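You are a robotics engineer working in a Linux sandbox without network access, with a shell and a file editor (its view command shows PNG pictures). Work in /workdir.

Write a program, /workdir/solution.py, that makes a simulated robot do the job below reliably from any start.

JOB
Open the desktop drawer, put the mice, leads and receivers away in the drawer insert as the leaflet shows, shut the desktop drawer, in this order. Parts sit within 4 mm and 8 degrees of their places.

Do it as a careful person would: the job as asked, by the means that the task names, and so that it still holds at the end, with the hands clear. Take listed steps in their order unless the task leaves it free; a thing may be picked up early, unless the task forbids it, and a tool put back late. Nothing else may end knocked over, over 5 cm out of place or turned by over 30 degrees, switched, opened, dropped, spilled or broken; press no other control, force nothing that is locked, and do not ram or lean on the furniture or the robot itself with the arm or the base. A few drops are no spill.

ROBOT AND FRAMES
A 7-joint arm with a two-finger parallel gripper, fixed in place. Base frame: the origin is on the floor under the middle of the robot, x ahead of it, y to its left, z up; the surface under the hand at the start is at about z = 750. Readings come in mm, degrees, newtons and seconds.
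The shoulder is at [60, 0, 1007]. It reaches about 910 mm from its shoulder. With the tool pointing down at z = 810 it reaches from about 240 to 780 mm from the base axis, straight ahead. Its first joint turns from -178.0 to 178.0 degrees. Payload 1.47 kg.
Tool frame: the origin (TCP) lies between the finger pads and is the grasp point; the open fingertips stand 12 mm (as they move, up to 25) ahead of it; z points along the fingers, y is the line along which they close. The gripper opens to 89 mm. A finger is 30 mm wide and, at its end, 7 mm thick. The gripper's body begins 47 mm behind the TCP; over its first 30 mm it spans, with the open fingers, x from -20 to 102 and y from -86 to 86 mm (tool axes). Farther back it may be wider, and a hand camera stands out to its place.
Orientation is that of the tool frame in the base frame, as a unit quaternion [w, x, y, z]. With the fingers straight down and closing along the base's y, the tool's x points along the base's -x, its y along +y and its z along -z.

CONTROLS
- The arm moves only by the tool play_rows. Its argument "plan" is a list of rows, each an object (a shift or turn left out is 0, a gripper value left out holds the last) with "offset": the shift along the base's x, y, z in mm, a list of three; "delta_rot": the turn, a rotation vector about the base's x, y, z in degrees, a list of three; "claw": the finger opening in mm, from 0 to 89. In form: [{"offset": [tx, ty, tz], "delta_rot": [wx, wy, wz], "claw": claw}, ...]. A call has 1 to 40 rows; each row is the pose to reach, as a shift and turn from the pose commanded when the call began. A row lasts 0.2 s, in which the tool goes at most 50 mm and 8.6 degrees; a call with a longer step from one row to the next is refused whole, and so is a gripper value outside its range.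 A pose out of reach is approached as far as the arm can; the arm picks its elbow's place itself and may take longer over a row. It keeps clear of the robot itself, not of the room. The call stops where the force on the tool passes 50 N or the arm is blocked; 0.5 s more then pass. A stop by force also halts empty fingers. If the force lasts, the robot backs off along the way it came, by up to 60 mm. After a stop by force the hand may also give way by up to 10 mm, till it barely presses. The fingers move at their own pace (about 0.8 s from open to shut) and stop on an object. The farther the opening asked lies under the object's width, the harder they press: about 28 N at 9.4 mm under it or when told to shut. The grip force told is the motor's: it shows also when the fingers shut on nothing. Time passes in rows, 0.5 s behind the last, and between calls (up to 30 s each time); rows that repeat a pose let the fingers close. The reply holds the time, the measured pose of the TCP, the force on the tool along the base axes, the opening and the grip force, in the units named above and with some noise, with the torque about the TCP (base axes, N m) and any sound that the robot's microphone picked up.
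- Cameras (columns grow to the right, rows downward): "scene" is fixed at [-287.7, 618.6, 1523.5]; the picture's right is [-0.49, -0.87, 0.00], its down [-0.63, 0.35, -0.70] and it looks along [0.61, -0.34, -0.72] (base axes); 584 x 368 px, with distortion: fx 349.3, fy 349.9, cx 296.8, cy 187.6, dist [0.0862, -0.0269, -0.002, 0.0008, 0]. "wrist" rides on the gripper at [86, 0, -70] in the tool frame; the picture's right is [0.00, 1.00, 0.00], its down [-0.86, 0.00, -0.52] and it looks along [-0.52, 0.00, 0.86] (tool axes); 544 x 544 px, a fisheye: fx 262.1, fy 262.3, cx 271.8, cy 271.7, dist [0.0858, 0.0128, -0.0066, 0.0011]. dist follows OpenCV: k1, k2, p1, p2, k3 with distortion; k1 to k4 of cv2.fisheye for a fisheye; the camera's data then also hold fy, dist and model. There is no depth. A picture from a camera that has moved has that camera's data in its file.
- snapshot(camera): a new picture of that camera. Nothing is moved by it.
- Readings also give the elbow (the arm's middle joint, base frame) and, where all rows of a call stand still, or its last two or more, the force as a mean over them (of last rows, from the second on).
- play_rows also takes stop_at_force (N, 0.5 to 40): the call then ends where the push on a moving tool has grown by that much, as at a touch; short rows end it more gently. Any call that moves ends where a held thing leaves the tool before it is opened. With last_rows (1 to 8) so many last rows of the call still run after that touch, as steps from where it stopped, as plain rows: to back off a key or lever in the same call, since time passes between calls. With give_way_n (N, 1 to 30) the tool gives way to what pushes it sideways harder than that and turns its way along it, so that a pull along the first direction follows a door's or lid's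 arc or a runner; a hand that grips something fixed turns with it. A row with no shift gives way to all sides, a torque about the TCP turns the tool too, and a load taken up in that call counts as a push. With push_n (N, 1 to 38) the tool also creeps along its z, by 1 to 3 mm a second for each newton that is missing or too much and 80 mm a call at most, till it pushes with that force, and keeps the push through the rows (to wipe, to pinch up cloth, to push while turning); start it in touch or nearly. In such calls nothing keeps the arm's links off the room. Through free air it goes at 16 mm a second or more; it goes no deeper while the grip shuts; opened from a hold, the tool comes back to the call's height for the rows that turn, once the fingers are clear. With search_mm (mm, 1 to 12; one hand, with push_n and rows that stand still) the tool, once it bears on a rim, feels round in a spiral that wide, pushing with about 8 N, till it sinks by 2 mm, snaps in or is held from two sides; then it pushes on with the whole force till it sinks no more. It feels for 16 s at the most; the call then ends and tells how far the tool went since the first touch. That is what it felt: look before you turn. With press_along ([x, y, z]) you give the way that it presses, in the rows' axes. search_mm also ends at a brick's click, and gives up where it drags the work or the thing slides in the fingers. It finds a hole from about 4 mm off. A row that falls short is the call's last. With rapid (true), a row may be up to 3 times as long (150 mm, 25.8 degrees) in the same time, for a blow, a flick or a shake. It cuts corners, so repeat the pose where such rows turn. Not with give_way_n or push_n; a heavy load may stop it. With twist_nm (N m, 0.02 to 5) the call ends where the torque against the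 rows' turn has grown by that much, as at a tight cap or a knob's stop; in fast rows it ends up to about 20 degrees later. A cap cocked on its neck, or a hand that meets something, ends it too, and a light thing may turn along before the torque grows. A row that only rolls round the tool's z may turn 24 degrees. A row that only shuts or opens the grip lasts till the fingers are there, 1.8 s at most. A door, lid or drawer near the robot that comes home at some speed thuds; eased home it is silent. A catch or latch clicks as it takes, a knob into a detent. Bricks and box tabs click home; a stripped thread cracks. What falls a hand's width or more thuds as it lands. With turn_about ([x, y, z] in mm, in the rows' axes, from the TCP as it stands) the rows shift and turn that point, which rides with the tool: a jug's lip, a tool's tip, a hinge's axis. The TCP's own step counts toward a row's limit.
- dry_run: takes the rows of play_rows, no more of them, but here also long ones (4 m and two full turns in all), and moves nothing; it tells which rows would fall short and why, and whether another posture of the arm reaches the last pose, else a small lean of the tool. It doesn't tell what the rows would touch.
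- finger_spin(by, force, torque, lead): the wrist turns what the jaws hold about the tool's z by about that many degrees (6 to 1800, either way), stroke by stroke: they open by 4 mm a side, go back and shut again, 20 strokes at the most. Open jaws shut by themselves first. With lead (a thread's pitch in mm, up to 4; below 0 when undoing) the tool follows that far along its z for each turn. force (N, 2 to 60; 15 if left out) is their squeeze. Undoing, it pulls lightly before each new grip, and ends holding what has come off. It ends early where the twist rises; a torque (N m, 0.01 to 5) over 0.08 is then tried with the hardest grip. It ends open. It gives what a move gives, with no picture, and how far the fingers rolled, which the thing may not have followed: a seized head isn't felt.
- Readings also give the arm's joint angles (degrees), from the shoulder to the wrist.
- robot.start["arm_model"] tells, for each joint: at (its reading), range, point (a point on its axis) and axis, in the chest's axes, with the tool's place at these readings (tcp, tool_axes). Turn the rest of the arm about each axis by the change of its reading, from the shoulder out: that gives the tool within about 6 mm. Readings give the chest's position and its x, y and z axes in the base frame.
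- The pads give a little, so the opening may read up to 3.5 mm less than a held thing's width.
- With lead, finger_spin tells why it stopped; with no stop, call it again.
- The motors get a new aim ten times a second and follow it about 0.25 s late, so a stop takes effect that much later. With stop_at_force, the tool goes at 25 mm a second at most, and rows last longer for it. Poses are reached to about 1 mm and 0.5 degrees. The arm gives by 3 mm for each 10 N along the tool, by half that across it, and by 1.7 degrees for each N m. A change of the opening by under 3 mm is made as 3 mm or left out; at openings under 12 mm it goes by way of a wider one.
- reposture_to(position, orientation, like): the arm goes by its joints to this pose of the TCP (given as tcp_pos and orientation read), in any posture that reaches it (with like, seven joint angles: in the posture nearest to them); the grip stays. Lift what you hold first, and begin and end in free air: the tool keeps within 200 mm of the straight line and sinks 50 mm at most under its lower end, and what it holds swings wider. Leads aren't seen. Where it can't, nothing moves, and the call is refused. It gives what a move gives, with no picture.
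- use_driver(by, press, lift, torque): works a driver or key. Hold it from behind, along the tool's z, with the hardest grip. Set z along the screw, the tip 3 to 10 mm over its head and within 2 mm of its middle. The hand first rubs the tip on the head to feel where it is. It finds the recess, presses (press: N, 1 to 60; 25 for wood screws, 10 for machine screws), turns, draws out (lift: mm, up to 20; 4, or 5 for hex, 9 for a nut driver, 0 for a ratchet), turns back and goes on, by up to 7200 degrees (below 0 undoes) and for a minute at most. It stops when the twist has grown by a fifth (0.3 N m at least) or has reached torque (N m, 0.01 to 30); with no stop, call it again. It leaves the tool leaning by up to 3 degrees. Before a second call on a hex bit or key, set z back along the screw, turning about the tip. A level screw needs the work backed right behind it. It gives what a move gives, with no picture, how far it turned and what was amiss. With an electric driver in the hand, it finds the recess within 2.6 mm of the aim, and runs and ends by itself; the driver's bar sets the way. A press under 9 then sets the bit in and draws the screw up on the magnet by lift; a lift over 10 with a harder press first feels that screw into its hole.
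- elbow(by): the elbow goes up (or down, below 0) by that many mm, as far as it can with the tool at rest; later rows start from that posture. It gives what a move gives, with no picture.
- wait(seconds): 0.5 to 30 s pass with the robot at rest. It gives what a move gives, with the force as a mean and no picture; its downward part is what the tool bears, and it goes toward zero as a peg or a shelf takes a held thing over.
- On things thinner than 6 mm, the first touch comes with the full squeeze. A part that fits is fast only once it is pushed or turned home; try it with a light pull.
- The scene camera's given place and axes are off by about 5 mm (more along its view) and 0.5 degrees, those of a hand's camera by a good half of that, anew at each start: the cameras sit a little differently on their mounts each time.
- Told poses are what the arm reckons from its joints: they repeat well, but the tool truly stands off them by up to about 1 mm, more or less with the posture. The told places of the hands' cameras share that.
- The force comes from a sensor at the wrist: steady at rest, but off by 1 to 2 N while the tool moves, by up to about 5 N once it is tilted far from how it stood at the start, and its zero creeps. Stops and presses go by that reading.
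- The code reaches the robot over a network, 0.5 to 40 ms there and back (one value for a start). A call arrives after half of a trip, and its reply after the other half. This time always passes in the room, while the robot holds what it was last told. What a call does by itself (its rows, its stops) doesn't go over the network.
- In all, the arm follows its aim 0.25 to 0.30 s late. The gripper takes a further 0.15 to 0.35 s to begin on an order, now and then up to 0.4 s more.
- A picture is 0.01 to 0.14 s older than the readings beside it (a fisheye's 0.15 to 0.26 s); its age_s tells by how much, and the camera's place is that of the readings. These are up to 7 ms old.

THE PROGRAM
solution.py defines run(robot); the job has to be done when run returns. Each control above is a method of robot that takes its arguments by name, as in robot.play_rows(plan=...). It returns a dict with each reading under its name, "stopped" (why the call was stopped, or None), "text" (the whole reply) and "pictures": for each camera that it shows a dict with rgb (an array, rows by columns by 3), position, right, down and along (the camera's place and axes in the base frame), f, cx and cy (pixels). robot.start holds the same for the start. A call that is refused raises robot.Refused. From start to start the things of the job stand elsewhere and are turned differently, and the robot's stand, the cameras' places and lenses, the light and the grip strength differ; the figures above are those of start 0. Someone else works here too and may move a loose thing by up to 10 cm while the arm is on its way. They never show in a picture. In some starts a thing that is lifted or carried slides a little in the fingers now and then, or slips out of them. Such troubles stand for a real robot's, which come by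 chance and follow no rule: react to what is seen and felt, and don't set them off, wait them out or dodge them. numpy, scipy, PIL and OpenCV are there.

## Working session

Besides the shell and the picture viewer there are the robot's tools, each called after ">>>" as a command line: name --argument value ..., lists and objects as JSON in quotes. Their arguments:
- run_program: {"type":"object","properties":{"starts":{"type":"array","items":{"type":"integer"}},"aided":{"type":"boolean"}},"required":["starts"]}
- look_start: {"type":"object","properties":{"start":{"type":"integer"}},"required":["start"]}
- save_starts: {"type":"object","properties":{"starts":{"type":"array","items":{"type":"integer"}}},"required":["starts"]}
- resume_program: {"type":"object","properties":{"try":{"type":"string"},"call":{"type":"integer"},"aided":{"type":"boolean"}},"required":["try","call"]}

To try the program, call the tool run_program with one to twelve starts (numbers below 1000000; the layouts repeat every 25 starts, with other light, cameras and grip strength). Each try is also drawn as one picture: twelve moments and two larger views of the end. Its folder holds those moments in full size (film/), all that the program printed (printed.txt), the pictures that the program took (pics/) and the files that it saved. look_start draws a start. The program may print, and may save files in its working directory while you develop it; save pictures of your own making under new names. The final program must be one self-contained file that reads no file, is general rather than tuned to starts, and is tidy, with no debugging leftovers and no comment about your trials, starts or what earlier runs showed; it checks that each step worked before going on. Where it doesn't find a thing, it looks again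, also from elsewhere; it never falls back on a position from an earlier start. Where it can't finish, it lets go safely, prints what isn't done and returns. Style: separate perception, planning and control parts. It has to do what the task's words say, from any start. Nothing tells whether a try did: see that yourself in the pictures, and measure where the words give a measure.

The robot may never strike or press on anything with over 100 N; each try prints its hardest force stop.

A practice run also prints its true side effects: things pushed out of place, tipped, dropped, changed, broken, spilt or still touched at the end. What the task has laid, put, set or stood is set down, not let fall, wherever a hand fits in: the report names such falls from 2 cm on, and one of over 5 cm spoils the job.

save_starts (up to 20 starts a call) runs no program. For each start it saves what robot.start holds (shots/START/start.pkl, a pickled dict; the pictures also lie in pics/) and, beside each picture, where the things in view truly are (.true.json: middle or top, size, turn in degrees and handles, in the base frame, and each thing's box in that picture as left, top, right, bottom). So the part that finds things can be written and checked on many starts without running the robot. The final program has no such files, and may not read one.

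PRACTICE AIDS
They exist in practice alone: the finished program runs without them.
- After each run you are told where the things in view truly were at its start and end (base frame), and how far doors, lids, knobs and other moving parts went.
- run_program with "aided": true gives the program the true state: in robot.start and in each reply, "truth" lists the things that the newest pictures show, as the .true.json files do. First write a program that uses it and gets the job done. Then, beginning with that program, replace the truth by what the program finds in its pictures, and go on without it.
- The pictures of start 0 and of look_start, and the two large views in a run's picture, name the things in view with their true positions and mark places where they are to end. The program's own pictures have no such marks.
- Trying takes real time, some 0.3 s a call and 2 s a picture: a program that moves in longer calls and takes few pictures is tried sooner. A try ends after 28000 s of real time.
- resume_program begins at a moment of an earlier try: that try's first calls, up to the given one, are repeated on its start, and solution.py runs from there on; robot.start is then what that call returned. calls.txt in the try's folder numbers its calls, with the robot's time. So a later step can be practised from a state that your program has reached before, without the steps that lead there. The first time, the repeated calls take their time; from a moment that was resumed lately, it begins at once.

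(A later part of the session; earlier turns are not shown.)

```bash
cd /workdir; ls; wc -l src/*.py; cat src/a_geometry.py src/b0_shapes.py src/b1_models.py
```

```text
__pycache__
dev
pics
runs
shots
solution.py
src
start0
v
  133 src/a_geometry.py
   65 src/b0_shapes.py
  298 src/b1_models.py
  132 src/c1_vision.py
  109 src/c2_cabinet.py
  251 src/c3_things.py
  365 src/d_planning.py
  154 src/e_control.py
  333 src/f_skills.py
  153 src/g_job.py
 1993 total
"""Open a desktop drawer, put mice, leads and receivers into its insert, and shut it.

The parts are geometry, models of the things, perception, planning, control and the job.
Units are mm, degrees and newtons. A pose is a 4x4 matrix, in the robot's base frame unless
its name says otherwise.
"""
import contextlib
import functools
import itertools
from dataclasses import dataclass, field, replace

import cv2
import numpy as np
from scipy import ndimage
from scipy.spatial.transform import Rotation

# ======================================================================================
# Geometry
# ======================================================================================

IDENTITY = np.eye(4)


def shift(x=0.0, y=0.0, z=0.0):
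    pose = np.eye(4)
    pose[:3, 3] = x, y, z
    return pose


def displacement(vector):
    """The pose for a shift (first three values) and a rotation vector (last three)."""
    pose = shift(*vector[:3])
    pose[:3, :3] = cv2.Rodrigues(np.radians(np.array(vector[3:], float)))[0]
    return pose


def turn(x=0.0, y=0.0, z=0.0):
    return displacement((0, 0, 0, x, y, z))


def raised(pose, height):
    return shift(z=height) @ pose


def inverse(pose):
    return np.linalg.inv(pose)


def apply(pose, points):
    return np.asarray(points, float) @ pose[:3, :3].T + pose[:3, 3]


def difference(start, goal):
    """Shift and rotation vector, along the base axes, that lead from start to goal."""
    rotation = Rotation.from_matrix(goal[:3, :3] @ start[:3, :3].T)
    return goal[:3, 3] - start[:3, 3], rotation.as_rotvec(degrees=True)


def nudged(pose, way, spin):
    """The pose after a shift and a turn about its own origin, both along the base axes."""
    return shift(*pose[:3, 3] + way) @ turn(*spin) @ shift(*-pose[:3, 3]) @ pose


def gap(start, goal):
    """Distance and angle between two poses."""
    return tuple(float(np.linalg.norm(part)) for part in difference(start, goal))


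def is_level(pose):
    return pose[2, 2] > 0.7


def bearing(vector):
    return float(np.degrees(np.arctan2(vector[1], vector[0])))


def wrap(angle):
    return (angle + 180) % 360 - 180


def unit(vectors):
    return vectors / np.maximum(np.linalg.norm(vectors, axis=-1, keepdims=True), 1e-9)


def grid(*axes):
    """All combinations of the axes' values, one point a row."""
    return np.stack(np.meshgrid(*axes, indexing="ij"), -1).reshape(-1, len(axes)).astype(float)


def resample(corners, step):
    """Points at even steps along a polyline, and its direction at each."""
    corners = np.asarray(corners, float)
    run = np.r_[0, np.cumsum(np.linalg.norm(np.diff(corners, axis=0), axis=1))]
    count = max(2, round(run[-1] / step))
    marks = (np.arange(count) + 0.5) * run[-1] / count
    before, points, after = (np.stack([np.interp(marks + d, run, c) for c in corners.T], 1)
                             for d in (-step / 4, 0, step / 4))
    return points, unit(after - before)


class Box:
    """A cuboid, given by its x, y and z ranges in some frame."""

    def __init__(self, x, y, z, frame=IDENTITY):
        self.ranges = np.sort(np.array([x, y, z], float))
        self.frame = frame
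        self.half = np.ptp(self.ranges, axis=1) / 2
        self.pose = frame @ shift(*self.ranges.mean(1))
        self.to_local = inverse(self.pose)

    def placed(self, pose):
        return Box(*self.ranges, pose @ self.frame)

    def grown(self, margin):
        return Box(*(self.ranges + (-margin, margin)), self.frame)

    def distance(self, points):
        """Distance of each point from the box, negative inside it."""
        beyond = np.abs(apply(self.to_local, points)) - self.half
        return np.linalg.norm(np.maximum(beyond, 0), axis=-1) + np.minimum(beyond.max(-1), 0)

    def hides(self, eye, points):
        """Whether the box lies between the eye and each point."""
        start = apply(self.to_local, eye)
        way = apply(self.to_local, points) - start + 1e-9
        low, high = (-self.half - start) / way, (self.half - start) / way
        enter, leave = np.minimum(low, high).max(-1), np.maximum(low, high).min(-1)
        return (enter < leave) & (enter < 1) & (leave > 0)

    def surface(self, step=np.inf):
        """Points on the faces, no farther apart than step."""
        points = grid(*(np.linspace(-h, h, 2 + int(2 * h / step)) for h in self.half))
        return apply(self.pose, points[np.isclose(np.abs(points), self.half).any(1)])


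# ======================================================================================
# Models: shapes, the hand, the cabinet and the things
# ======================================================================================

# An edge's contrast weighs the change of red, green and blue from its left to its right side.
DARK_LEFT = (1 / 3, 1 / 3, 1 / 3)
MUCH_DARKER_LEFT = (0.14, 0.14, 0.14)  # too little weight for the soft rim of a shadow
DARK_BLUISH_LEFT = (0.6, 0.35, -0.5)
LIGHT_LEFT = (-1 / 3, -1 / 3, -1 / 3)
BLUE_LEFT = (1, 0, -1)
GREY_LEFT = (-1, 0, 0.6)  # with blue or black on the right


@dataclass
class Edges:
    points: np.ndarray
    tangents: np.ndarray
    contrast: np.ndarray

    @staticmethod
    def line(corners, contrast, step):
        points, tangents = resample(corners, step)
        return Edges(points, tangents, np.tile(np.array(contrast, float), (len(points), 1)))

    @staticmethod
    def joined(parts):
        return Edges(*(np.concatenate([getattr(part, name) for part in parts])
                       for name in ("points", "tangents", "contrast")))


def with_mirror_image(corners, contrast):
    """A line and its counterpart on the other side of the plane x = 0."""
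    return [(corners, contrast), (np.multiply(corners, (-1, 1, 1))[::-1], contrast)]


def dark_line(corners):
    """The two edges of a thin dark line that runs straight as seen from above."""
    left = 0.6 * unit(np.cross((0, 0, 1), np.subtract(corners[-1], corners[0])))
    return [(corners - left, DARK_LEFT), ((corners + left)[::-1], DARK_LEFT)]


class Shape:
    """What shows of a thing in a picture: fixed lines, and the outlines of its convex bodies."""

    def __init__(self, lines=(), bodies=(), step=4.0):
        self.lines = [Edges.line(corners, contrast, step) for corners, contrast in lines]
        self.bodies = list(bodies)
        self.step = step

    def edges(self, eye):
        outlines = [Edges.line(self.outline(points, eye), contrast, self.step)
                    for points, contrast in self.bodies]
        return Edges.joined(self.lines + outlines)

    @staticmethod
    def outline(points, eye):
        """The closed outline of a convex body as seen from the eye, with the body on its left."""
        along = unit(points.mean(0) - eye)
        right = unit(np.cross(along, np.eye(3)[np.abs(along).argmin()]))
        rays = (points - eye) @ np.stack([right, np.cross(along, right), along], 1)
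        hull = cv2.convexHull((1000 * rays[:, :2] / rays[:, 2:]).astype(np.float32),
                              clockwise=True, returnPoints=False).ravel()
        return points[np.r_[hull, hull[0]]]


def loft(rings, power, taper=0.0):
    """Points on a stack of rounded rings, each given as height, half width, rear and front."""
    angles = np.linspace(0, 2 * np.pi, 40, endpoint=False)
    x, y = (np.sign(v) * np.abs(v) ** (2 / power) for v in (np.cos(angles), np.sin(angles)))
    return np.vstack([np.c_[half * x * (1 - taper * y), rear + (front - rear) * (y + 1) / 2,
                            np.full(len(x), z)] for z, half, rear, front in rings])


def rounded_rectangle(x, y, width, length, radius):
    """A closed outline in the plane z = 0, anticlockwise."""
    points = []
    for quarter, (sx, sy) in enumerate(((1, 1), (-1, 1), (-1, -1), (1, -1))):
        for angle in np.radians(90 * quarter + np.linspace(0, 90, 6)):
            points.append((x + sx * (width / 2 - radius) + radius * np.cos(angle),
                           y + sy * (length / 2 - radius) + radius * np.sin(angle), 0))
    return np.array(points + points[:1])


# ---- The hand, in the tool frame

FULL_OPENING = 89.0
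FINGER_HALF_WIDTH = 15.0
CAMERA = (86.0, 0.0, -70.0)
HAND_BODY = Box((-25, 25), (-52, 52), (-150, -47))
HAND_FITTINGS = [Box((25, 108), (-16, 16), (-100, -65)),     # camera and bracket
                 Box((-57, -25), (-17, 17), (-122, -82)),    # connector
                 Box((-45, 45), (-45, 45), (-290, -110))]    # wrist
# Edges of one half of the open hand, as the hand's camera sees them.
HAND_EDGES = [([(-11.1, -44.4, 11.2), (10.2, -44.35, 11.15)], DARK_LEFT),
              ([(-15.05, -44.45, -21.0), (-14.95, -44.4, 7.6)], DARK_LEFT),
              ([(15.2, -46.5, 10.45), (15.25, -50.1, 10.4)], DARK_LEFT),
              ([(15.25, -51.45, 7.45), (15.15, -51.55, -4.9)], DARK_LEFT),
              ([(7.25, -65.35, -34.55), (7.1, -73.25, -42.25)], DARK_LEFT),
              ([(24.4, -28.0, -46.4), (22.8, -37.8, -46.85), (23.0, -42.9, -48.85),
                (22.85, -46.35, -51.05), (22.3, -48.55, -53.4), (22.8, -49.0, -57.0),
                (21.9, -50.6, -67.15)], LIGHT_LEFT)]


def fingertip_reach(opening):
    """How far the fingertips stand ahead of the TCP; they swing on links 55 mm long."""
    return float(np.sqrt(55 ** 2 - (opening / 2 - 9) ** 2) - 30)


def finger_boxes(opening):
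    boxes = []
    for side in (IDENTITY, turn(z=180)):
        tip = side @ shift(0, opening / 2, fingertip_reach(opening))
        boxes += [Box((-FINGER_HALF_WIDTH, FINGER_HALF_WIDTH), (0, 7), (-42, 0), tip),
                  Box((-12, 12), (7, 12), (-42, -9), tip),
                  Box((-14, 14), (-7, 40), (-8, 8), tip @ shift(0, 8, -44) @ turn(x=-45)),
                  Box((-14, 14), (-8, 43), (-100, -66), tip)]
    return boxes


# ---- The things. Each has its origin under its middle and is gripped across its x.


@dataclass(frozen=True, eq=False)
class Kind:
    name: str
    size: tuple
    body: np.ndarray      # points whose convex hull makes its outline
    light: bool           # lighter than the desk
    grip_height: float    # of the fingertips over its underside
    play: float = 2.0     # how far off it may be and still go into its place
    probes: int = 5       # at so many spots it is tried there
    sunk: float = 3.0     # this close to the bottom of its place it is surely in
    upright: np.ndarray = None  # for a fallen receiver: the frame that it has when it stands

    def box(self, pose=IDENTITY):
        width, length, height = self.size
        return Box((-width / 2, width / 2), (-length / 2, length / 2), (0, height), pose)


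MOUSE_RINGS = [(7, 28.2, -50.6, 50), (18, 28, -49.7, 48.9), (24, 25.6, -44.2, 40.6),
               (28, 21.2, -30.2, 18), (31.5, 8, -12, 6)]
MOUSE_SEAMS = [[(-25, 0.7, 24.3), (-22, 0.7, 27.2), (-16, 0.7, 30), (-7, 0.7, 31.6),
                (7, 0.7, 31.6), (16, 0.7, 30), (22, 0.7, 27.2), (25, 0.7, 24.3)],
               [(0, 3, 31.8), (0, 12, 31.2)], [(0, 40, 24.3), (0, 46, 20.6)]]
MOUSE_WELL = [(0, 13.9, 30.7), (3.5, 15.4, 30.5), (4.3, 17, 30.6), (4.3, 34.3, 27), (3.5, 36.6, 25.2),
              (0, 38.4, 24.4)]  # its right half
MOUSE_WHEEL = [(3, 20, 30.5), (3, 34, 28)]  # its right side
LEAD_RINGS = [(1, 9.8, -39.5, 39.5), (4, 10.5, -39.8, 39.8), (13, 10.2, -40, 40),
              (16, 6.9, -38.6, 38.6)]
LEAD_BAND = [(8, 7.5, 17), (-8, 7.5, 17)]
LEAD_PLUG_SIDE = [(2.3, -27, 14), (2.3, -10, 14)]
LEAD_PLUG = [(0, y, 15.5) for y in range(-25, -11, 2)]  # the silver one
RECEIVER_RINGS = [(12, 7.9, -3.9, 3.9), (32.8, 7.9, -3.9, 3.9), (33.6, 7.2, -3.2, 3.2)]
PLUG_LENGTH = 11.0
HEAD_MIDDLE = 22.5  # of a receiver, from the tip of its plug


def fallen_receiver(width, height, roll):
    """A receiver that lies on a side, with its origin under its head and its plug towards -y."""
    upright = shift(0, -HEAD_MIDDLE, height / 2) @ turn(x=-90) @ turn(z=roll)
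    return Kind("receiver", (width, 2 * HEAD_MIDDLE, height), apply(upright, RECEIVER.body), True,
                grip_height=height / 4, upright=upright)


WHITE_MOUSE = Kind("white mouse", (56, 100, 32), loft(MOUSE_RINGS, 3, 0.04), True, grip_height=10)
BLACK_MOUSE = Kind("black mouse", (56, 100, 32), loft([(1, 27, -49.5, 49)] + MOUSE_RINGS, 3, 0.04), False,
                   grip_height=10)
LEAD = Kind("lead", (26, 82, 17), loft(LEAD_RINGS, 4.8), False, grip_height=7, sunk=1.5)
RECEIVER = Kind("receiver", (16, 8, 33), loft(RECEIVER_RINGS, 8), True,
                grip_height=19, play=0.55, probes=13, sunk=5.5)
STAND = Kind("receiver stand", (40, 90, 20), Box((-20, 20), (-45, 45), (0, 20)).surface(), False,
             grip_height=4)
MICE = (WHITE_MOUSE, BLACK_MOUSE)
FALLEN = (fallen_receiver(16, 8, 0), fallen_receiver(8, 16, 90))
STOWING_ORDER = (WHITE_MOUSE, BLACK_MOUSE, LEAD, RECEIVER)
STAND_SLOTS = [shift(0, y, 20 - PLUG_LENGTH) @ turn(z=90) for y in (-22, 22)]


@dataclass(eq=False)
class Thing:
    kind: Kind
    pose: np.ndarray

    @property
    def box(self):
        return self.kind.box(self.pose)

    @property
    def middle(self):
        return self.box.pose[:3, 3]

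    @property
    def on_desk(self):
        return self.pose[2, 3] < DESK_HEIGHT + 5

    def at(self, pose):
        """The thing at another pose. A fallen receiver that is stood up is a plain one again."""
        return Thing(self.kind, pose) if is_level(pose) else Thing(RECEIVER, pose @ self.kind.upright)


# ---- The leaflet: a sheet that leans back. Its origin is the middle of its lower edge.

SHEET = turn(x=60)
SHEET_SIZE = (420, 300)
LEAFLET_DARK_DRAWINGS = [[(57.5, 45.5), (194, 45.5), (194, 89.5), (57.5, 89.5)],
                         [(-94, 70.5), (34.5, 44), (44, 77.5), (-82.5, 102.5)],
                         [(-197, 190), (-111.5, 172.5), (-106, 194.5), (-191, 211.5)]]
LEAFLET_PALE_DRAWINGS = [[(-197, 57.5), (-111, 40), (-105, 62.5), (-190, 79.5)],
                         [(105, 188), (190, 170.5), (196, 193), (111, 209.5)],
                         [(-100, 165), (0, 146), (0, 197), (-100, 215)],
                         [(0, 164), (99, 146), (99, 200), (0, 214)]]
LEAFLET_MICE = [(90, 59), (114, 59), (138, 59), (161.5, 59)]  # in the view from above

# ---- The cabinet. Its origin is on the desk under the middle of the shut drawer's front;
#      x points to the right and y to the back.

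DESK_HEIGHT = 750.0
DESK_STRIP = ((-560, 560), (-355, 80))  # the part of the desk that is searched, in x and y
HALF_FRONT = 262.0
CABINET_TOP = 88.0
DRAWER_TRAVEL = 165.0
HANDLE = (0.0, -31.0, 55.0)
HANDLE_THICKNESS = 10.0
LEAFLET_FOOT = shift(0, 25, CABINET_TOP)
INSERT = shift(0, 95, 27)  # the middle of its top face, with the drawer shut
INSERT_SIZE = (477, 152)
MOUSE_POCKETS = [shift(x, -4.8, -9) for x in (-126, -42, 42, 126)]
LEAD_POCKETS = [shift(x, 16.2, -6.5) for x in (-198, 198)]
RECEIVER_SLOTS = [shift(x, -47.9, -PLUG_LENGTH) for x in (-198, 198)]


@dataclass
class Cabinet:
    pose: np.ndarray
    leaflet: np.ndarray
    opened: float = 0.0

    @property
    def is_open(self):
        return self.opened > DRAWER_TRAVEL - 8

    @property
    def drawer(self):
        return self.pose @ shift(y=-self.opened)

    @property
    def insert(self):
        return self.drawer @ INSERT

    def at(self, x, y, z):
        return apply(self.pose, (x, y, z))

    def with_insert_at(self, insert):
        """The cabinet as it must stand for its insert to have this pose."""
        opened = self.opened - (inverse(self.insert) @ insert)[1, 3]
        return Cabinet(insert @ inverse(INSERT) @ shift(y=opened), self.leaflet, opened)

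    def carcass_boxes(self):
        width, height = SHEET_SIZE
        return [Box((-HALF_FRONT, HALF_FRONT), (20, 260), (0, CABINET_TOP), self.pose),
                Box((-width / 2, width / 2), (0, height), (-20, 0), self.leaflet @ SHEET)]

    def front_box(self):
        return Box((-HALF_FRONT, HALF_FRONT), (0, 18), (0, CABINET_TOP - 1), self.drawer)

    def handle_boxes(self):
        return [Box(x, y, (50, 60), self.drawer)
                for x, y in (((-53, 53), (-36, -26)), ((-53, -43), (-26, 0)), ((43, 53), (-26, 0)))]

    def tray_boxes(self):
        return [Box(x, y, (0, top), self.drawer)
                for x, y, top in (((-248, -239), (18, 181), 39), ((239, 248), (18, 181), 39),
                                  ((-248, 248), (173, 181), 39), ((-239, 239), (18, 173), 27))]

    def blinds(self):
        """What may hide a part of the insert."""
        return self.carcass_boxes() + [self.front_box()]

    def boxes(self):
        return self.carcass_boxes() + [self.front_box()] + self.handle_boxes() + self.tray_boxes()


@dataclass(eq=False)
class Place:
    kind: Kind
    local: np.ndarray  # in the insert's frame
    filled: bool = False

    @property
    def depth(self):
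        return -self.local[2, 3]


@dataclass
class World:
    """What is known: the cabinet, the places in its insert, and the things that are not in one."""

    cabinet: Cabinet
    places: list
    loose: list = field(default_factory=list)
    maps: list = field(default_factory=list)  # of the desk

    def pose_of(self, place):
        return self.cabinet.insert @ place.local

    def empty_places(self, kind):
        return [place for place in self.places if place.kind is kind and not place.filled]

    def all_loose(self, kind):
        return [thing for thing in self.loose if thing.kind.name == kind.name]

    def missing(self):
        """The kinds of which fewer things are known than places are empty."""
        return [kind for kind in STOWING_ORDER if len(self.all_loose(kind)) < len(self.empty_places(kind))]

    def things(self):
        return self.loose + [Thing(p.kind, self.pose_of(p)) for p in self.places if p.filled]

    def riders(self, thing):
        """The receivers that move along with the thing, if that is their stand."""
        return [other for other in self.all_loose(RECEIVER)
                if thing.kind is STAND and not other.on_desk and thing.box.distance(other.pose[:3, 3]) < 2]

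    def movable(self):
        """The loose things, apart from those that ride on the stand."""
        riders = [rider for thing in self.loose for rider in self.riders(thing)]
        return [thing for thing in self.loose if thing not in riders]

    def without(self, thing):
        gone = [thing, *self.riders(thing)]
        return replace(self, loose=[other for other in self.loose if other not in gone])

    def with_drawer_open(self):
        return replace(self, cabinet=replace(self.cabinet, opened=DRAWER_TRAVEL))

    def moved(self, thing, pose):
        """The thing, and after it its riders, as they would be with the thing at this pose."""
        return [part.at(pose @ inverse(thing.pose) @ part.pose) for part in (thing, *self.riders(thing))]

    def learn(self, found):
        """Take the things found, clearest first, as the loose ones: no more than there can be."""
        self.loose = []
        for thing in found:
            places = [place for place in self.places if place.kind.name == thing.kind.name]
            most = sum(not place.filled for place in places) if places else 1
            if len(self.all_loose(thing.kind)) < most:
                self.loose.append(thing)

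    def correct(self, thing, pose):
        for part, moved in zip([thing, *self.riders(thing)], self.moved(thing, pose)):
            part.pose = moved.pose

    def is_bare(self, points):
        return np.any([surface.shows_bare(points) for surface in self.maps], axis=0).all()


def places_for(mice):
    """The insert's places, for these kinds of mice from left to right."""
    return ([Place(kind, pocket) for kind, pocket in zip(mice, MOUSE_POCKETS)]
            + [Place(LEAD, pocket) for pocket in LEAD_POCKETS]
            + [Place(RECEIVER, slot) for slot in RECEIVER_SLOTS])
```

```bash
cd /workdir; cat src/c1_vision.py src/c3_things.py
```

```text
# ======================================================================================
# Perception: pictures, and fitting a shape's edges to them
# ======================================================================================


def told_camera_pose(picture):
    axes = np.stack([picture["right"], picture["down"], picture["along"]], axis=1)
    pose = shift(*picture["position"])
    pose[:3, :3] = Rotation.from_matrix(axes).as_matrix()
    return pose


def sharpened(picture):
    """The picture with soft edges made about as steep as those of a sharp camera."""
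    rgb = np.asarray(picture["rgb"], np.float32)
    grey = cv2.blur(rgb.mean(-1), (1, 3))
    slope, rise = np.abs(grey[:, 4:-2] - grey[:, 2:-4]) / 2, np.abs(grey[:, 6:] - grey[:, :-6])
    edges = (rise >= np.percentile(rise, 98)) & (slope == ndimage.maximum_filter1d(slope, 7, axis=1))
    steepness = max(np.median(slope[edges] / np.maximum(rise[edges], 1)), 0.1)
    amount = np.clip((0.42 / steepness) ** 2 - 1, 0, 1.5)
    return dict(picture, rgb=rgb + amount * (rgb - cv2.GaussianBlur(rgb, (0, 0), 1.5)))


class View:
    """A picture, the pose of its camera, and the boxes that block its sight."""

    def __init__(self, picture, pose, blinds=()):
        self.picture = picture
        self.rgb = np.asarray(picture["rgb"], np.float32)
        self.pose = pose
        self.eye = pose[:3, 3]
        self.to_camera = inverse(pose)
        self.blinds = list(blinds)
        self.fisheye = picture.get("model") == "fisheye"
        self.centre = np.array([picture["cx"], picture["cy"]])
        self.focal = np.array([picture["f"], picture.get("fy", picture["f"])])

    def project(self, points):
        x, y, z = np.moveaxis(apply(self.to_camera, points), -1, 0)
        k = self.picture.get("dist", (0,) * 5)
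        if self.fisheye:
            radius = np.hypot(x, y) + 1e-9
            angle = np.arctan2(radius, z)
            scale = angle * np.polyval([k[3], k[2], k[1], k[0], 1], angle ** 2) / radius
            plane = x * scale, y * scale
        else:
            x, y = (np.clip(c / np.maximum(z, 1), -1.5, 1.5) for c in (x, y))
            r2 = x * x + y * y
            scale = np.polyval([k[4], k[1], k[0], 1], r2)
            plane = (x * scale + 2 * k[2] * x * y + k[3] * (r2 + 2 * x * x),
                     y * scale + 2 * k[3] * x * y + k[2] * (r2 + 2 * y * y))
        return np.stack(plane, -1) * self.focal + self.centre

    def colours(self, pixels):
        """The picture's colour at each of a set of pixel positions."""
        flat = np.asarray(pixels, np.float32).reshape(-1, 2)
        rows = np.resize(flat, (len(flat) // 1024 + 1, 1024, 2))
        values = cv2.remap(self.rgb, rows, None, cv2.INTER_CUBIC, borderMode=cv2.BORDER_REPLICATE)
        return values.reshape(-1, 3)[:len(flat)].reshape(*np.shape(pixels)[:-1], 3)

    def sees(self, points, blinds=()):
        pixels = self.project(points)
        height, width = self.rgb.shape[:2]
        seen = ((pixels > 3) & (pixels < (width - 4, height - 4))).all(-1)
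        if self.fisheye:
            seen &= np.linalg.norm(pixels - self.centre, axis=-1) < 0.57 * width
        for box in (*self.blinds, *blinds):
            seen &= ~box.hides(self.eye, points)
        return seen


@dataclass
class Fit:
    pose: np.ndarray
    support: float  # share of the visible edge points that lie on an edge of the picture
    seen: float     # share of the shape's edge points that are visible


def edge_candidates(view, pixels, normals, contrast, reach):
    """Offsets along each normal at which the picture has an edge, and each edge's weight."""
    steps = np.arange(-reach - 1, reach + 1.1, 0.5)
    line = pixels[:, None] + normals[:, None] * steps[:, None]
    aside = normals[:, None, ::-1] * (1, -1)
    profile = sum(view.colours(line + k * aside) for k in (-1, 0, 1)) / 3
    slope = profile[:, 2:] - profile[:, :-2]
    strength = (slope * contrast[:, None]).sum(-1)
    before, middle, after = strength[:, :-2], strength[:, 1:-1], strength[:, 2:]
    peak = (middle > before) & (middle >= after) & (middle > 0)
    fine = 0.25 * (before - after) / np.minimum(before - 2 * middle + after, -1e-6)
    relative = middle / (profile[:, 2:-2].mean(-1) + 30)
    return steps[2:-2] + fine * peak, peak * np.minimum(relative / 0.06, 3) ** 2


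def observe(edges, pose, view, reach, blinds):
    """For each visible edge point: how it moves in the picture with the pose, and its candidates."""
    seen = view.sees(apply(pose, edges.points), blinds)
    points, contrast = edges.points[seen], edges.contrast[seen]
    pixels = view.project(apply(pose, points))
    tangents = unit(view.project(apply(pose, points + 0.1 * edges.tangents[seen])) - pixels)
    normals = tangents[:, ::-1] * (-1, 1)
    moved = [view.project(apply(pose @ displacement(step), points)) for step in np.eye(6) * 0.01]
    rates = np.stack([((m - pixels) * normals).sum(1) / 0.01 for m in moved], 1)
    return rates, *edge_candidates(view, pixels, normals, contrast, reach), seen


def fit_shape(shape, pose, views, freedom, reach=12, blinds=()):
    """Move a shape so that its edges lie on those in the views.

    freedom holds the expected errors of the pose along and about the shape's own axes (0 holds
    one fixed); reach is how far, in pixels, an edge may lie from where the pose puts it.
    """
    freedom = np.array(freedom, float)
    change, support, seen = np.zeros(6), np.zeros(1), np.zeros(1)
    for span in (reach, max(reach // 2, 3), 3):
        now = pose @ displacement(change * freedom)
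        parts = [observe(shape.edges(apply(inverse(now), view.eye)), now, view, span, blinds)
                 for view in views]
        rates, offsets, weights, seen = (np.concatenate(part) for part in zip(*parts))
        if len(rates) < 8:
            return Fit(pose, 0.0, 0.0)
        rates, step = rates * freedom, np.zeros(6)
        for spread in np.geomspace(span * 0.6, 0.7, 8):
            likely = weights * np.exp(-0.5 * ((offsets - (rates @ step)[:, None]) / spread) ** 2)
            total = likely.sum(1)
            target = (likely * offsets).sum(1) / (total + 1e-9)
            support = total / (total + 0.5)
            weighted = rates.T * support / spread ** 2
            step = np.linalg.solve(weighted @ rates + np.eye(6), weighted @ target - change)
        change += step
    return Fit(pose @ displacement(change * freedom), float(support.mean()), float(seen.mean()))


# ---- The things

FLAT = np.array([1, 1, 0, 0, 0, 2])  # the freedom of a thing that lies flat on a known surface
END_FOR_END = turn(z=180)


@functools.lru_cache(maxsize=None)
def shape_of(kind, backdrop):
    """The kind's edges in front of the "desk" or the blue "insert"."""
    lines, small = [], kind in (RECEIVER, *FALLEN)
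    if small and (backdrop == "desk" or kind in FALLEN):  # only the top stands out
        (width, length), height = np.ptp(kind.body[:, :2], axis=0) - 0.6, kind.body[:, 2].max() - 0.3
        return Shape([(rounded_rectangle(0, 0, width, length, 1) + (0, 0, height), LIGHT_LEFT)], step=1.5)
    if kind in MICE:
        lines = with_mirror_image(MOUSE_WELL, DARK_LEFT) + sum(map(dark_line, MOUSE_SEAMS), [])
    if kind is BLACK_MOUSE:
        lines += with_mirror_image(MOUSE_WHEEL, LIGHT_LEFT)
    if kind is LEAD:
        lines = [(LEAD_BAND, BLUE_LEFT)] + with_mirror_image(LEAD_PLUG_SIDE, LIGHT_LEFT)
        lines += [(apply(END_FOR_END, corners), contrast) for corners, contrast in lines]
    on_desk = DARK_BLUISH_LEFT if kind is STAND else MUCH_DARKER_LEFT
    outline = LIGHT_LEFT if kind.light else on_desk if backdrop == "desk" else GREY_LEFT
    return Shape(lines, [(kind.body, outline)], step=1.5 if small else 3)


def grey_at(view, pose, points):
    return view.colours(view.project(apply(pose, points))).mean(-1)


def blueness(colours):
    return (colours[..., 2] - colours[..., 0]) / (colours.mean(-1) + 15)


def heading_evidence(kind, pose, view):
    """Above 0 where the thing's wheel or silver plug is at the end that the pose says."""
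    def stands_out(candidate, line, half_width):
        points = np.linspace(*line, 7)[:, None] + grid(np.linspace(-half_width, half_width, 13), [0], [0])
        profile = grey_at(view, candidate, points).mean(0)
        return np.abs(profile - np.linspace(profile[0], profile[-1], len(profile))).max() + 3

    def mark(candidate):
        if kind in MICE:
            return stands_out(candidate, np.multiply(MOUSE_WHEEL, (0, 1, 1)), 9)
        if kind in FALLEN:
            return stands_out(candidate, [(0, y, 0.8 * kind.size[2]) for y in (-16, -21)], 12)
        return grey_at(view, candidate, np.array(LEAD_PLUG)[:, None] + grid((-1.5, 0, 1.5), [0], [0])).max(1).mean()

    ends = apply(pose, grid([0], (-25, 25), [kind.size[2]]))
    if kind in (RECEIVER, STAND) or not view.sees(ends).all():
        return 0.0
    return float(np.log((mark(pose) + 1) / (mark(pose @ END_FOR_END) + 1)))


def fit_thing(kind, pose, views, error, backdrop="desk", blinds=()):
    """Fit a thing whose pose is known to about error mm, and find which way round it lies."""
    def fit_from(start):
        return fit_shape(shape_of(kind, backdrop), start, views, FLAT * error, reach, blinds)

    pixel = min(np.linalg.norm(view.eye - pose[:3, 3]) / view.focal[0] for view in views)
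    reach = int(np.clip(2 * error / pixel, 4, 24))
    fit = fit_from(pose)
    if error > 4 and 0.15 < fit.support < 0.8:
        others = [fit_from(pose @ displacement(sign * error * np.array(step))) for sign in (1, -1)
                  for step in ((1, 0, 0, 0, 0, 0), (0, 1, 0, 0, 0, 0), (0, 0, 0, 0, 0, 1.5))]
        fit = max([fit] + others, key=lambda entry: entry.support)
    if sum(heading_evidence(kind, fit.pose, view) for view in views) < -0.1:
        fit = fit_from(fit.pose @ END_FOR_END)
    return fit


class SurfaceMap:
    """The desk or the insert as one view shows it, drawn from above."""

    STEP = 2.5
    LEVEL = 14.0  # what is this high over the surface is drawn in its true place

    def __init__(self, view, frame, ranges, backdrop, blinds):
        self.view, self.frame, self.backdrop = view, frame, backdrop
        self.origin = np.array(ranges)[:, 0]
        axes = [np.arange(low, high, self.STEP) for low, high in ranges]
        points = apply(frame, grid(*axes, [self.LEVEL])).reshape(*map(len, axes), 3)
        self.seen = view.sees(points, blinds) & (unit(view.eye - points)[..., 2] > 0.55)
        colours = view.colours(view.project(points)).clip(0, 255)
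        colours[~self.seen] = np.median(colours[self.seen], axis=0) if self.seen.any() else 128
        if backdrop == "desk":
            ground = cv2.medianBlur(colours.astype(np.uint8), 81).astype(np.float32)
            tone = colours[..., :2].mean(-1) / (ground[..., :2].mean(-1) + 1)
            self.light = np.clip((tone - 1) / 0.35, 0, 1)
            self.dark = np.clip((0.85 - ndimage.grey_opening(tone, 7)) / 0.5, 0, 1)
        else:
            blue = blueness(colours) > np.median(blueness(colours))
            ground = np.median(colours[blue], axis=0) if blue.any() else np.ones(3)
            foreign = np.clip(3 * (0.85 - blueness(colours) / max(blueness(ground), 0.1)), 0, 1)
            bright = colours[..., 0] > 1.2 * ground[2]
            self.light, self.dark = foreign * bright, foreign * ~bright

    def cells(self, points):
        cells = (apply(inverse(self.frame), points)[..., :2] - self.origin) / self.STEP
        return tuple(np.moveaxis(np.clip(cells.round(), 0, np.subtract(self.seen.shape, 1)), -1, 0)
                     .astype(int))

    def shows_bare(self, points):
        cells = self.cells(points)
        return self.seen[cells] & (np.maximum(self.light, self.dark)[cells] < 0.5)

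    def sighted(self, pose, height):
        """Where a thing is whose patch is drawn at the pose, but is at this height over the surface."""
        ray = self.view.eye - apply(pose, (0, 0, self.LEVEL))
        return shift(*ray[:2] * (height - self.LEVEL) / ray[2]) @ pose

    def patches(self, width, length, light, least):
        """Poses at which a patch of this size stands out from what is around it, best first."""
        seen = self.seen.astype(np.float32)
        strength = ((self.light if light else self.dark) * seen).astype(np.float32)
        side = np.arange(-26, 27) * self.STEP
        spots, yaws, scores = grid(side, side, [0]), np.arange(0, 180, 15), []
        for yaw in yaws:
            x, y, _ = np.abs(apply(turn(z=-yaw), spots)).T
            beyond = np.maximum(x - width / 2, y - length / 2).reshape(len(side), -1)
            means = []
            for part in (beyond < -2, (beyond > 4) & (beyond < 12)):
                kernel = (part / part.sum()).astype(np.float32)
                share, total = (cv2.filter2D(m, -1, kernel, borderType=cv2.BORDER_CONSTANT)
                                for m in (seen, strength))
                means.append(total / np.maximum(share, 0.8 if not means else 0.3))
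            scores.append(means[0] - means[1])
        best = np.max(scores, axis=0)
        peaks = np.argwhere((best == ndimage.maximum_filter(best, 13)) & (best > least))
        return [self.frame @ shift(*(self.origin + peak * self.STEP))
                @ turn(z=yaws[np.argmax([score[tuple(peak)] for score in scores])])
                for peak in sorted(peaks, key=lambda peak: -best[tuple(peak)])[:6]]


def has_marks(kind, pose, views):
    """Whether a lead shows its blue band and a mouse its wheel, in any of the views."""
    if kind in MICE:
        return max(heading_evidence(kind, pose, view) for view in views) > 0.5
    if kind is LEAD:
        def band(view):
            colours = view.colours(view.project(apply(pose, grid((-6, 0, 6), (-30, 0, 30), [16]))))
            blue = blueness(colours.reshape(3, 3, 3).mean(0))
            return blue[1] - max(blue[0], blue[2])
        return max(map(band, views)) > 0.15
    return True


def overlap(first, second):
    """Whether two things would take up the same room."""
    return first.box.distance(second.middle) < 3 or second.box.distance(first.middle) < 3


def views_showing(maps, pose):
    """Of the maps' views that show this spot, the three that look down on it most steeply."""
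    views = [surface.view for surface in maps if surface.seen[surface.cells(pose[:3, 3])]]
    return sorted(views, key=lambda view: -unit(view.eye - pose[:3, 3])[2])[:3]


def best_first(found):
    """The things of (score, thing) pairs by falling score, leaving out any that overlap a better one."""
    things = []
    for _, thing in sorted(found, key=lambda entry: -entry[0]):
        if not any(overlap(thing, other) for other in things):
            things.append(thing)
    return things


def find_things(maps, blinds):
    """All mice, leads and stands that lie flat on the mapped surface, the clearest first."""
    found = []
    for kind, width in ((WHITE_MOUSE, 54), (BLACK_MOUSE, 54), (LEAD, 22), (STAND, 40)):
        settled = []
        for surface in maps:
            for pose in surface.patches(width, kind.size[1] - 4, kind.light, 0.25):
                views = views_showing(maps, pose)
                if not views or any(gap(pose, done)[0] < 25 for done in settled):
                    continue
                fit = fit_thing(kind, pose, views, 6, surface.backdrop, blinds)
                if fit.support > 0.42 and fit.seen > 0.4 and has_marks(kind, fit.pose, views):
                    found.append((fit.support - 0.2 * (kind is STAND), Thing(kind, fit.pose)))
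                    settled += [fit.pose] * (fit.support > 0.65)
    return best_first(found)


def is_white(thing, views):
    """Whether the top of a small thing is lighter than what is round it, on every side."""
    width, length = np.ptp(thing.kind.body[:, :2], axis=0)
    top = raised(thing.pose, thing.kind.size[2])
    sides = np.array([(1, 0, 0), (-1, 0, 0), (0, 1, 0), (0, -1, 0)]) * (width / 2 + 14, length / 2 + 14, 0)
    inside = grid((-width / 4, width / 4), (-length / 4, length / 4), [0])
    ratios = [grey_at(view, top, inside).mean() / np.sort(grey_at(view, top, sides))[-2] for view in views]
    return np.median(ratios) > 1.15


def find_strays(maps, known, blinds):
    """Receivers that stand or lie on the mapped surface, or lie on the stand, the clearest first."""
    found = []
    for surface in maps:
        for pose in surface.patches(14, 18, True, 0.2):
            views = views_showing(maps, pose)
            under = {thing.kind for thing in known if thing.box.distance(apply(pose, (0, 0, 14))) < 4}
            if not views or under - {STAND}:
                continue
            ways = [(RECEIVER, 0), *itertools.product(FALLEN, {0, STAND.size[2] * bool(under)})]
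            for kind, floor in ways:
                start = raised(surface.sighted(pose, floor + kind.size[2]), floor)
                fit = fit_thing(kind, start @ turn(z=90 * (kind is RECEIVER)), views, 5, "desk", blinds)
                thing = Thing(kind, fit.pose)
                if (fit.support > 0.6 and fit.seen > 0.6 and is_white(thing, views)
                        and all(box.distance(thing.middle) > 4 for box in blinds)
                        and not any(overlap(thing, other) for other in known)):
                    found.append((fit.support * fit.seen ** 0.5, thing))
    return best_first(found)


def receivers_in(stand, maps):
    """The receivers that stand in the slots of the stand."""
    found = []
    for slot in (stand.pose @ slot for slot in STAND_SLOTS):
        views = views_showing(maps, slot)
        fit = views and fit_thing(RECEIVER, slot, views, 2)
        if fit and fit.support > 0.65 and gap(fit.pose, slot)[0] < 3.5:
            found.append(Thing(RECEIVER, slot))
    return found


def insert_shape():
    width, length = INSERT_SIZE
    holes = [rounded_rectangle(*pocket[:2, 3], *size) for pockets, size in
             ((MOUSE_POCKETS, (61, 105, 20)), (LEAD_POCKETS, (30.4, 86, 7))) for pocket in pockets]
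    shape = Shape([(hole, DARK_LEFT) for hole in holes], step=2.5)
    shape.lines += [Edges.line(rounded_rectangle(*slot[:2, 3], 12.8, 5.2, 0.2), DARK_LEFT, 1.2)
                    for slot in RECEIVER_SLOTS]
    return shape


def fit_insert(pose, views, error, blinds):
    return fit_shape(insert_shape(), pose, views, (error, error, 0, 0, 0, error / 6), 4 + 3 * error, blinds)


def fit_held(kind, tool, hold, view):
    """The tool's pose in the frame of the thing that it holds, which may have slid from hold."""
    across = np.abs(hold[:3, 1])
    freedom = np.r_[np.array([0.7, 0.7, 2]) - 0.4 * across, 0.5 + across]
    expected, shape = tool @ inverse(hold), shape_of(kind, "insert")
    lengthwise = (0,) if kind is RECEIVER else (0, -7, 7, -14, 14, -21, 21)
    fits = [(fit_shape(shape, shift(z=-slide) @ expected @ shift(y=y), [view], freedom * (1 + abs(y) / 7), 8),
             0.05 * bool(y) + 0.01 * bool(slide)) for y in lengthwise for slide in (0, 5)]
    best, _ = max(fits, key=lambda entry: entry[0].support - entry[1])
    return inverse(best.pose) @ tool if best.support > 0.35 else hold
```

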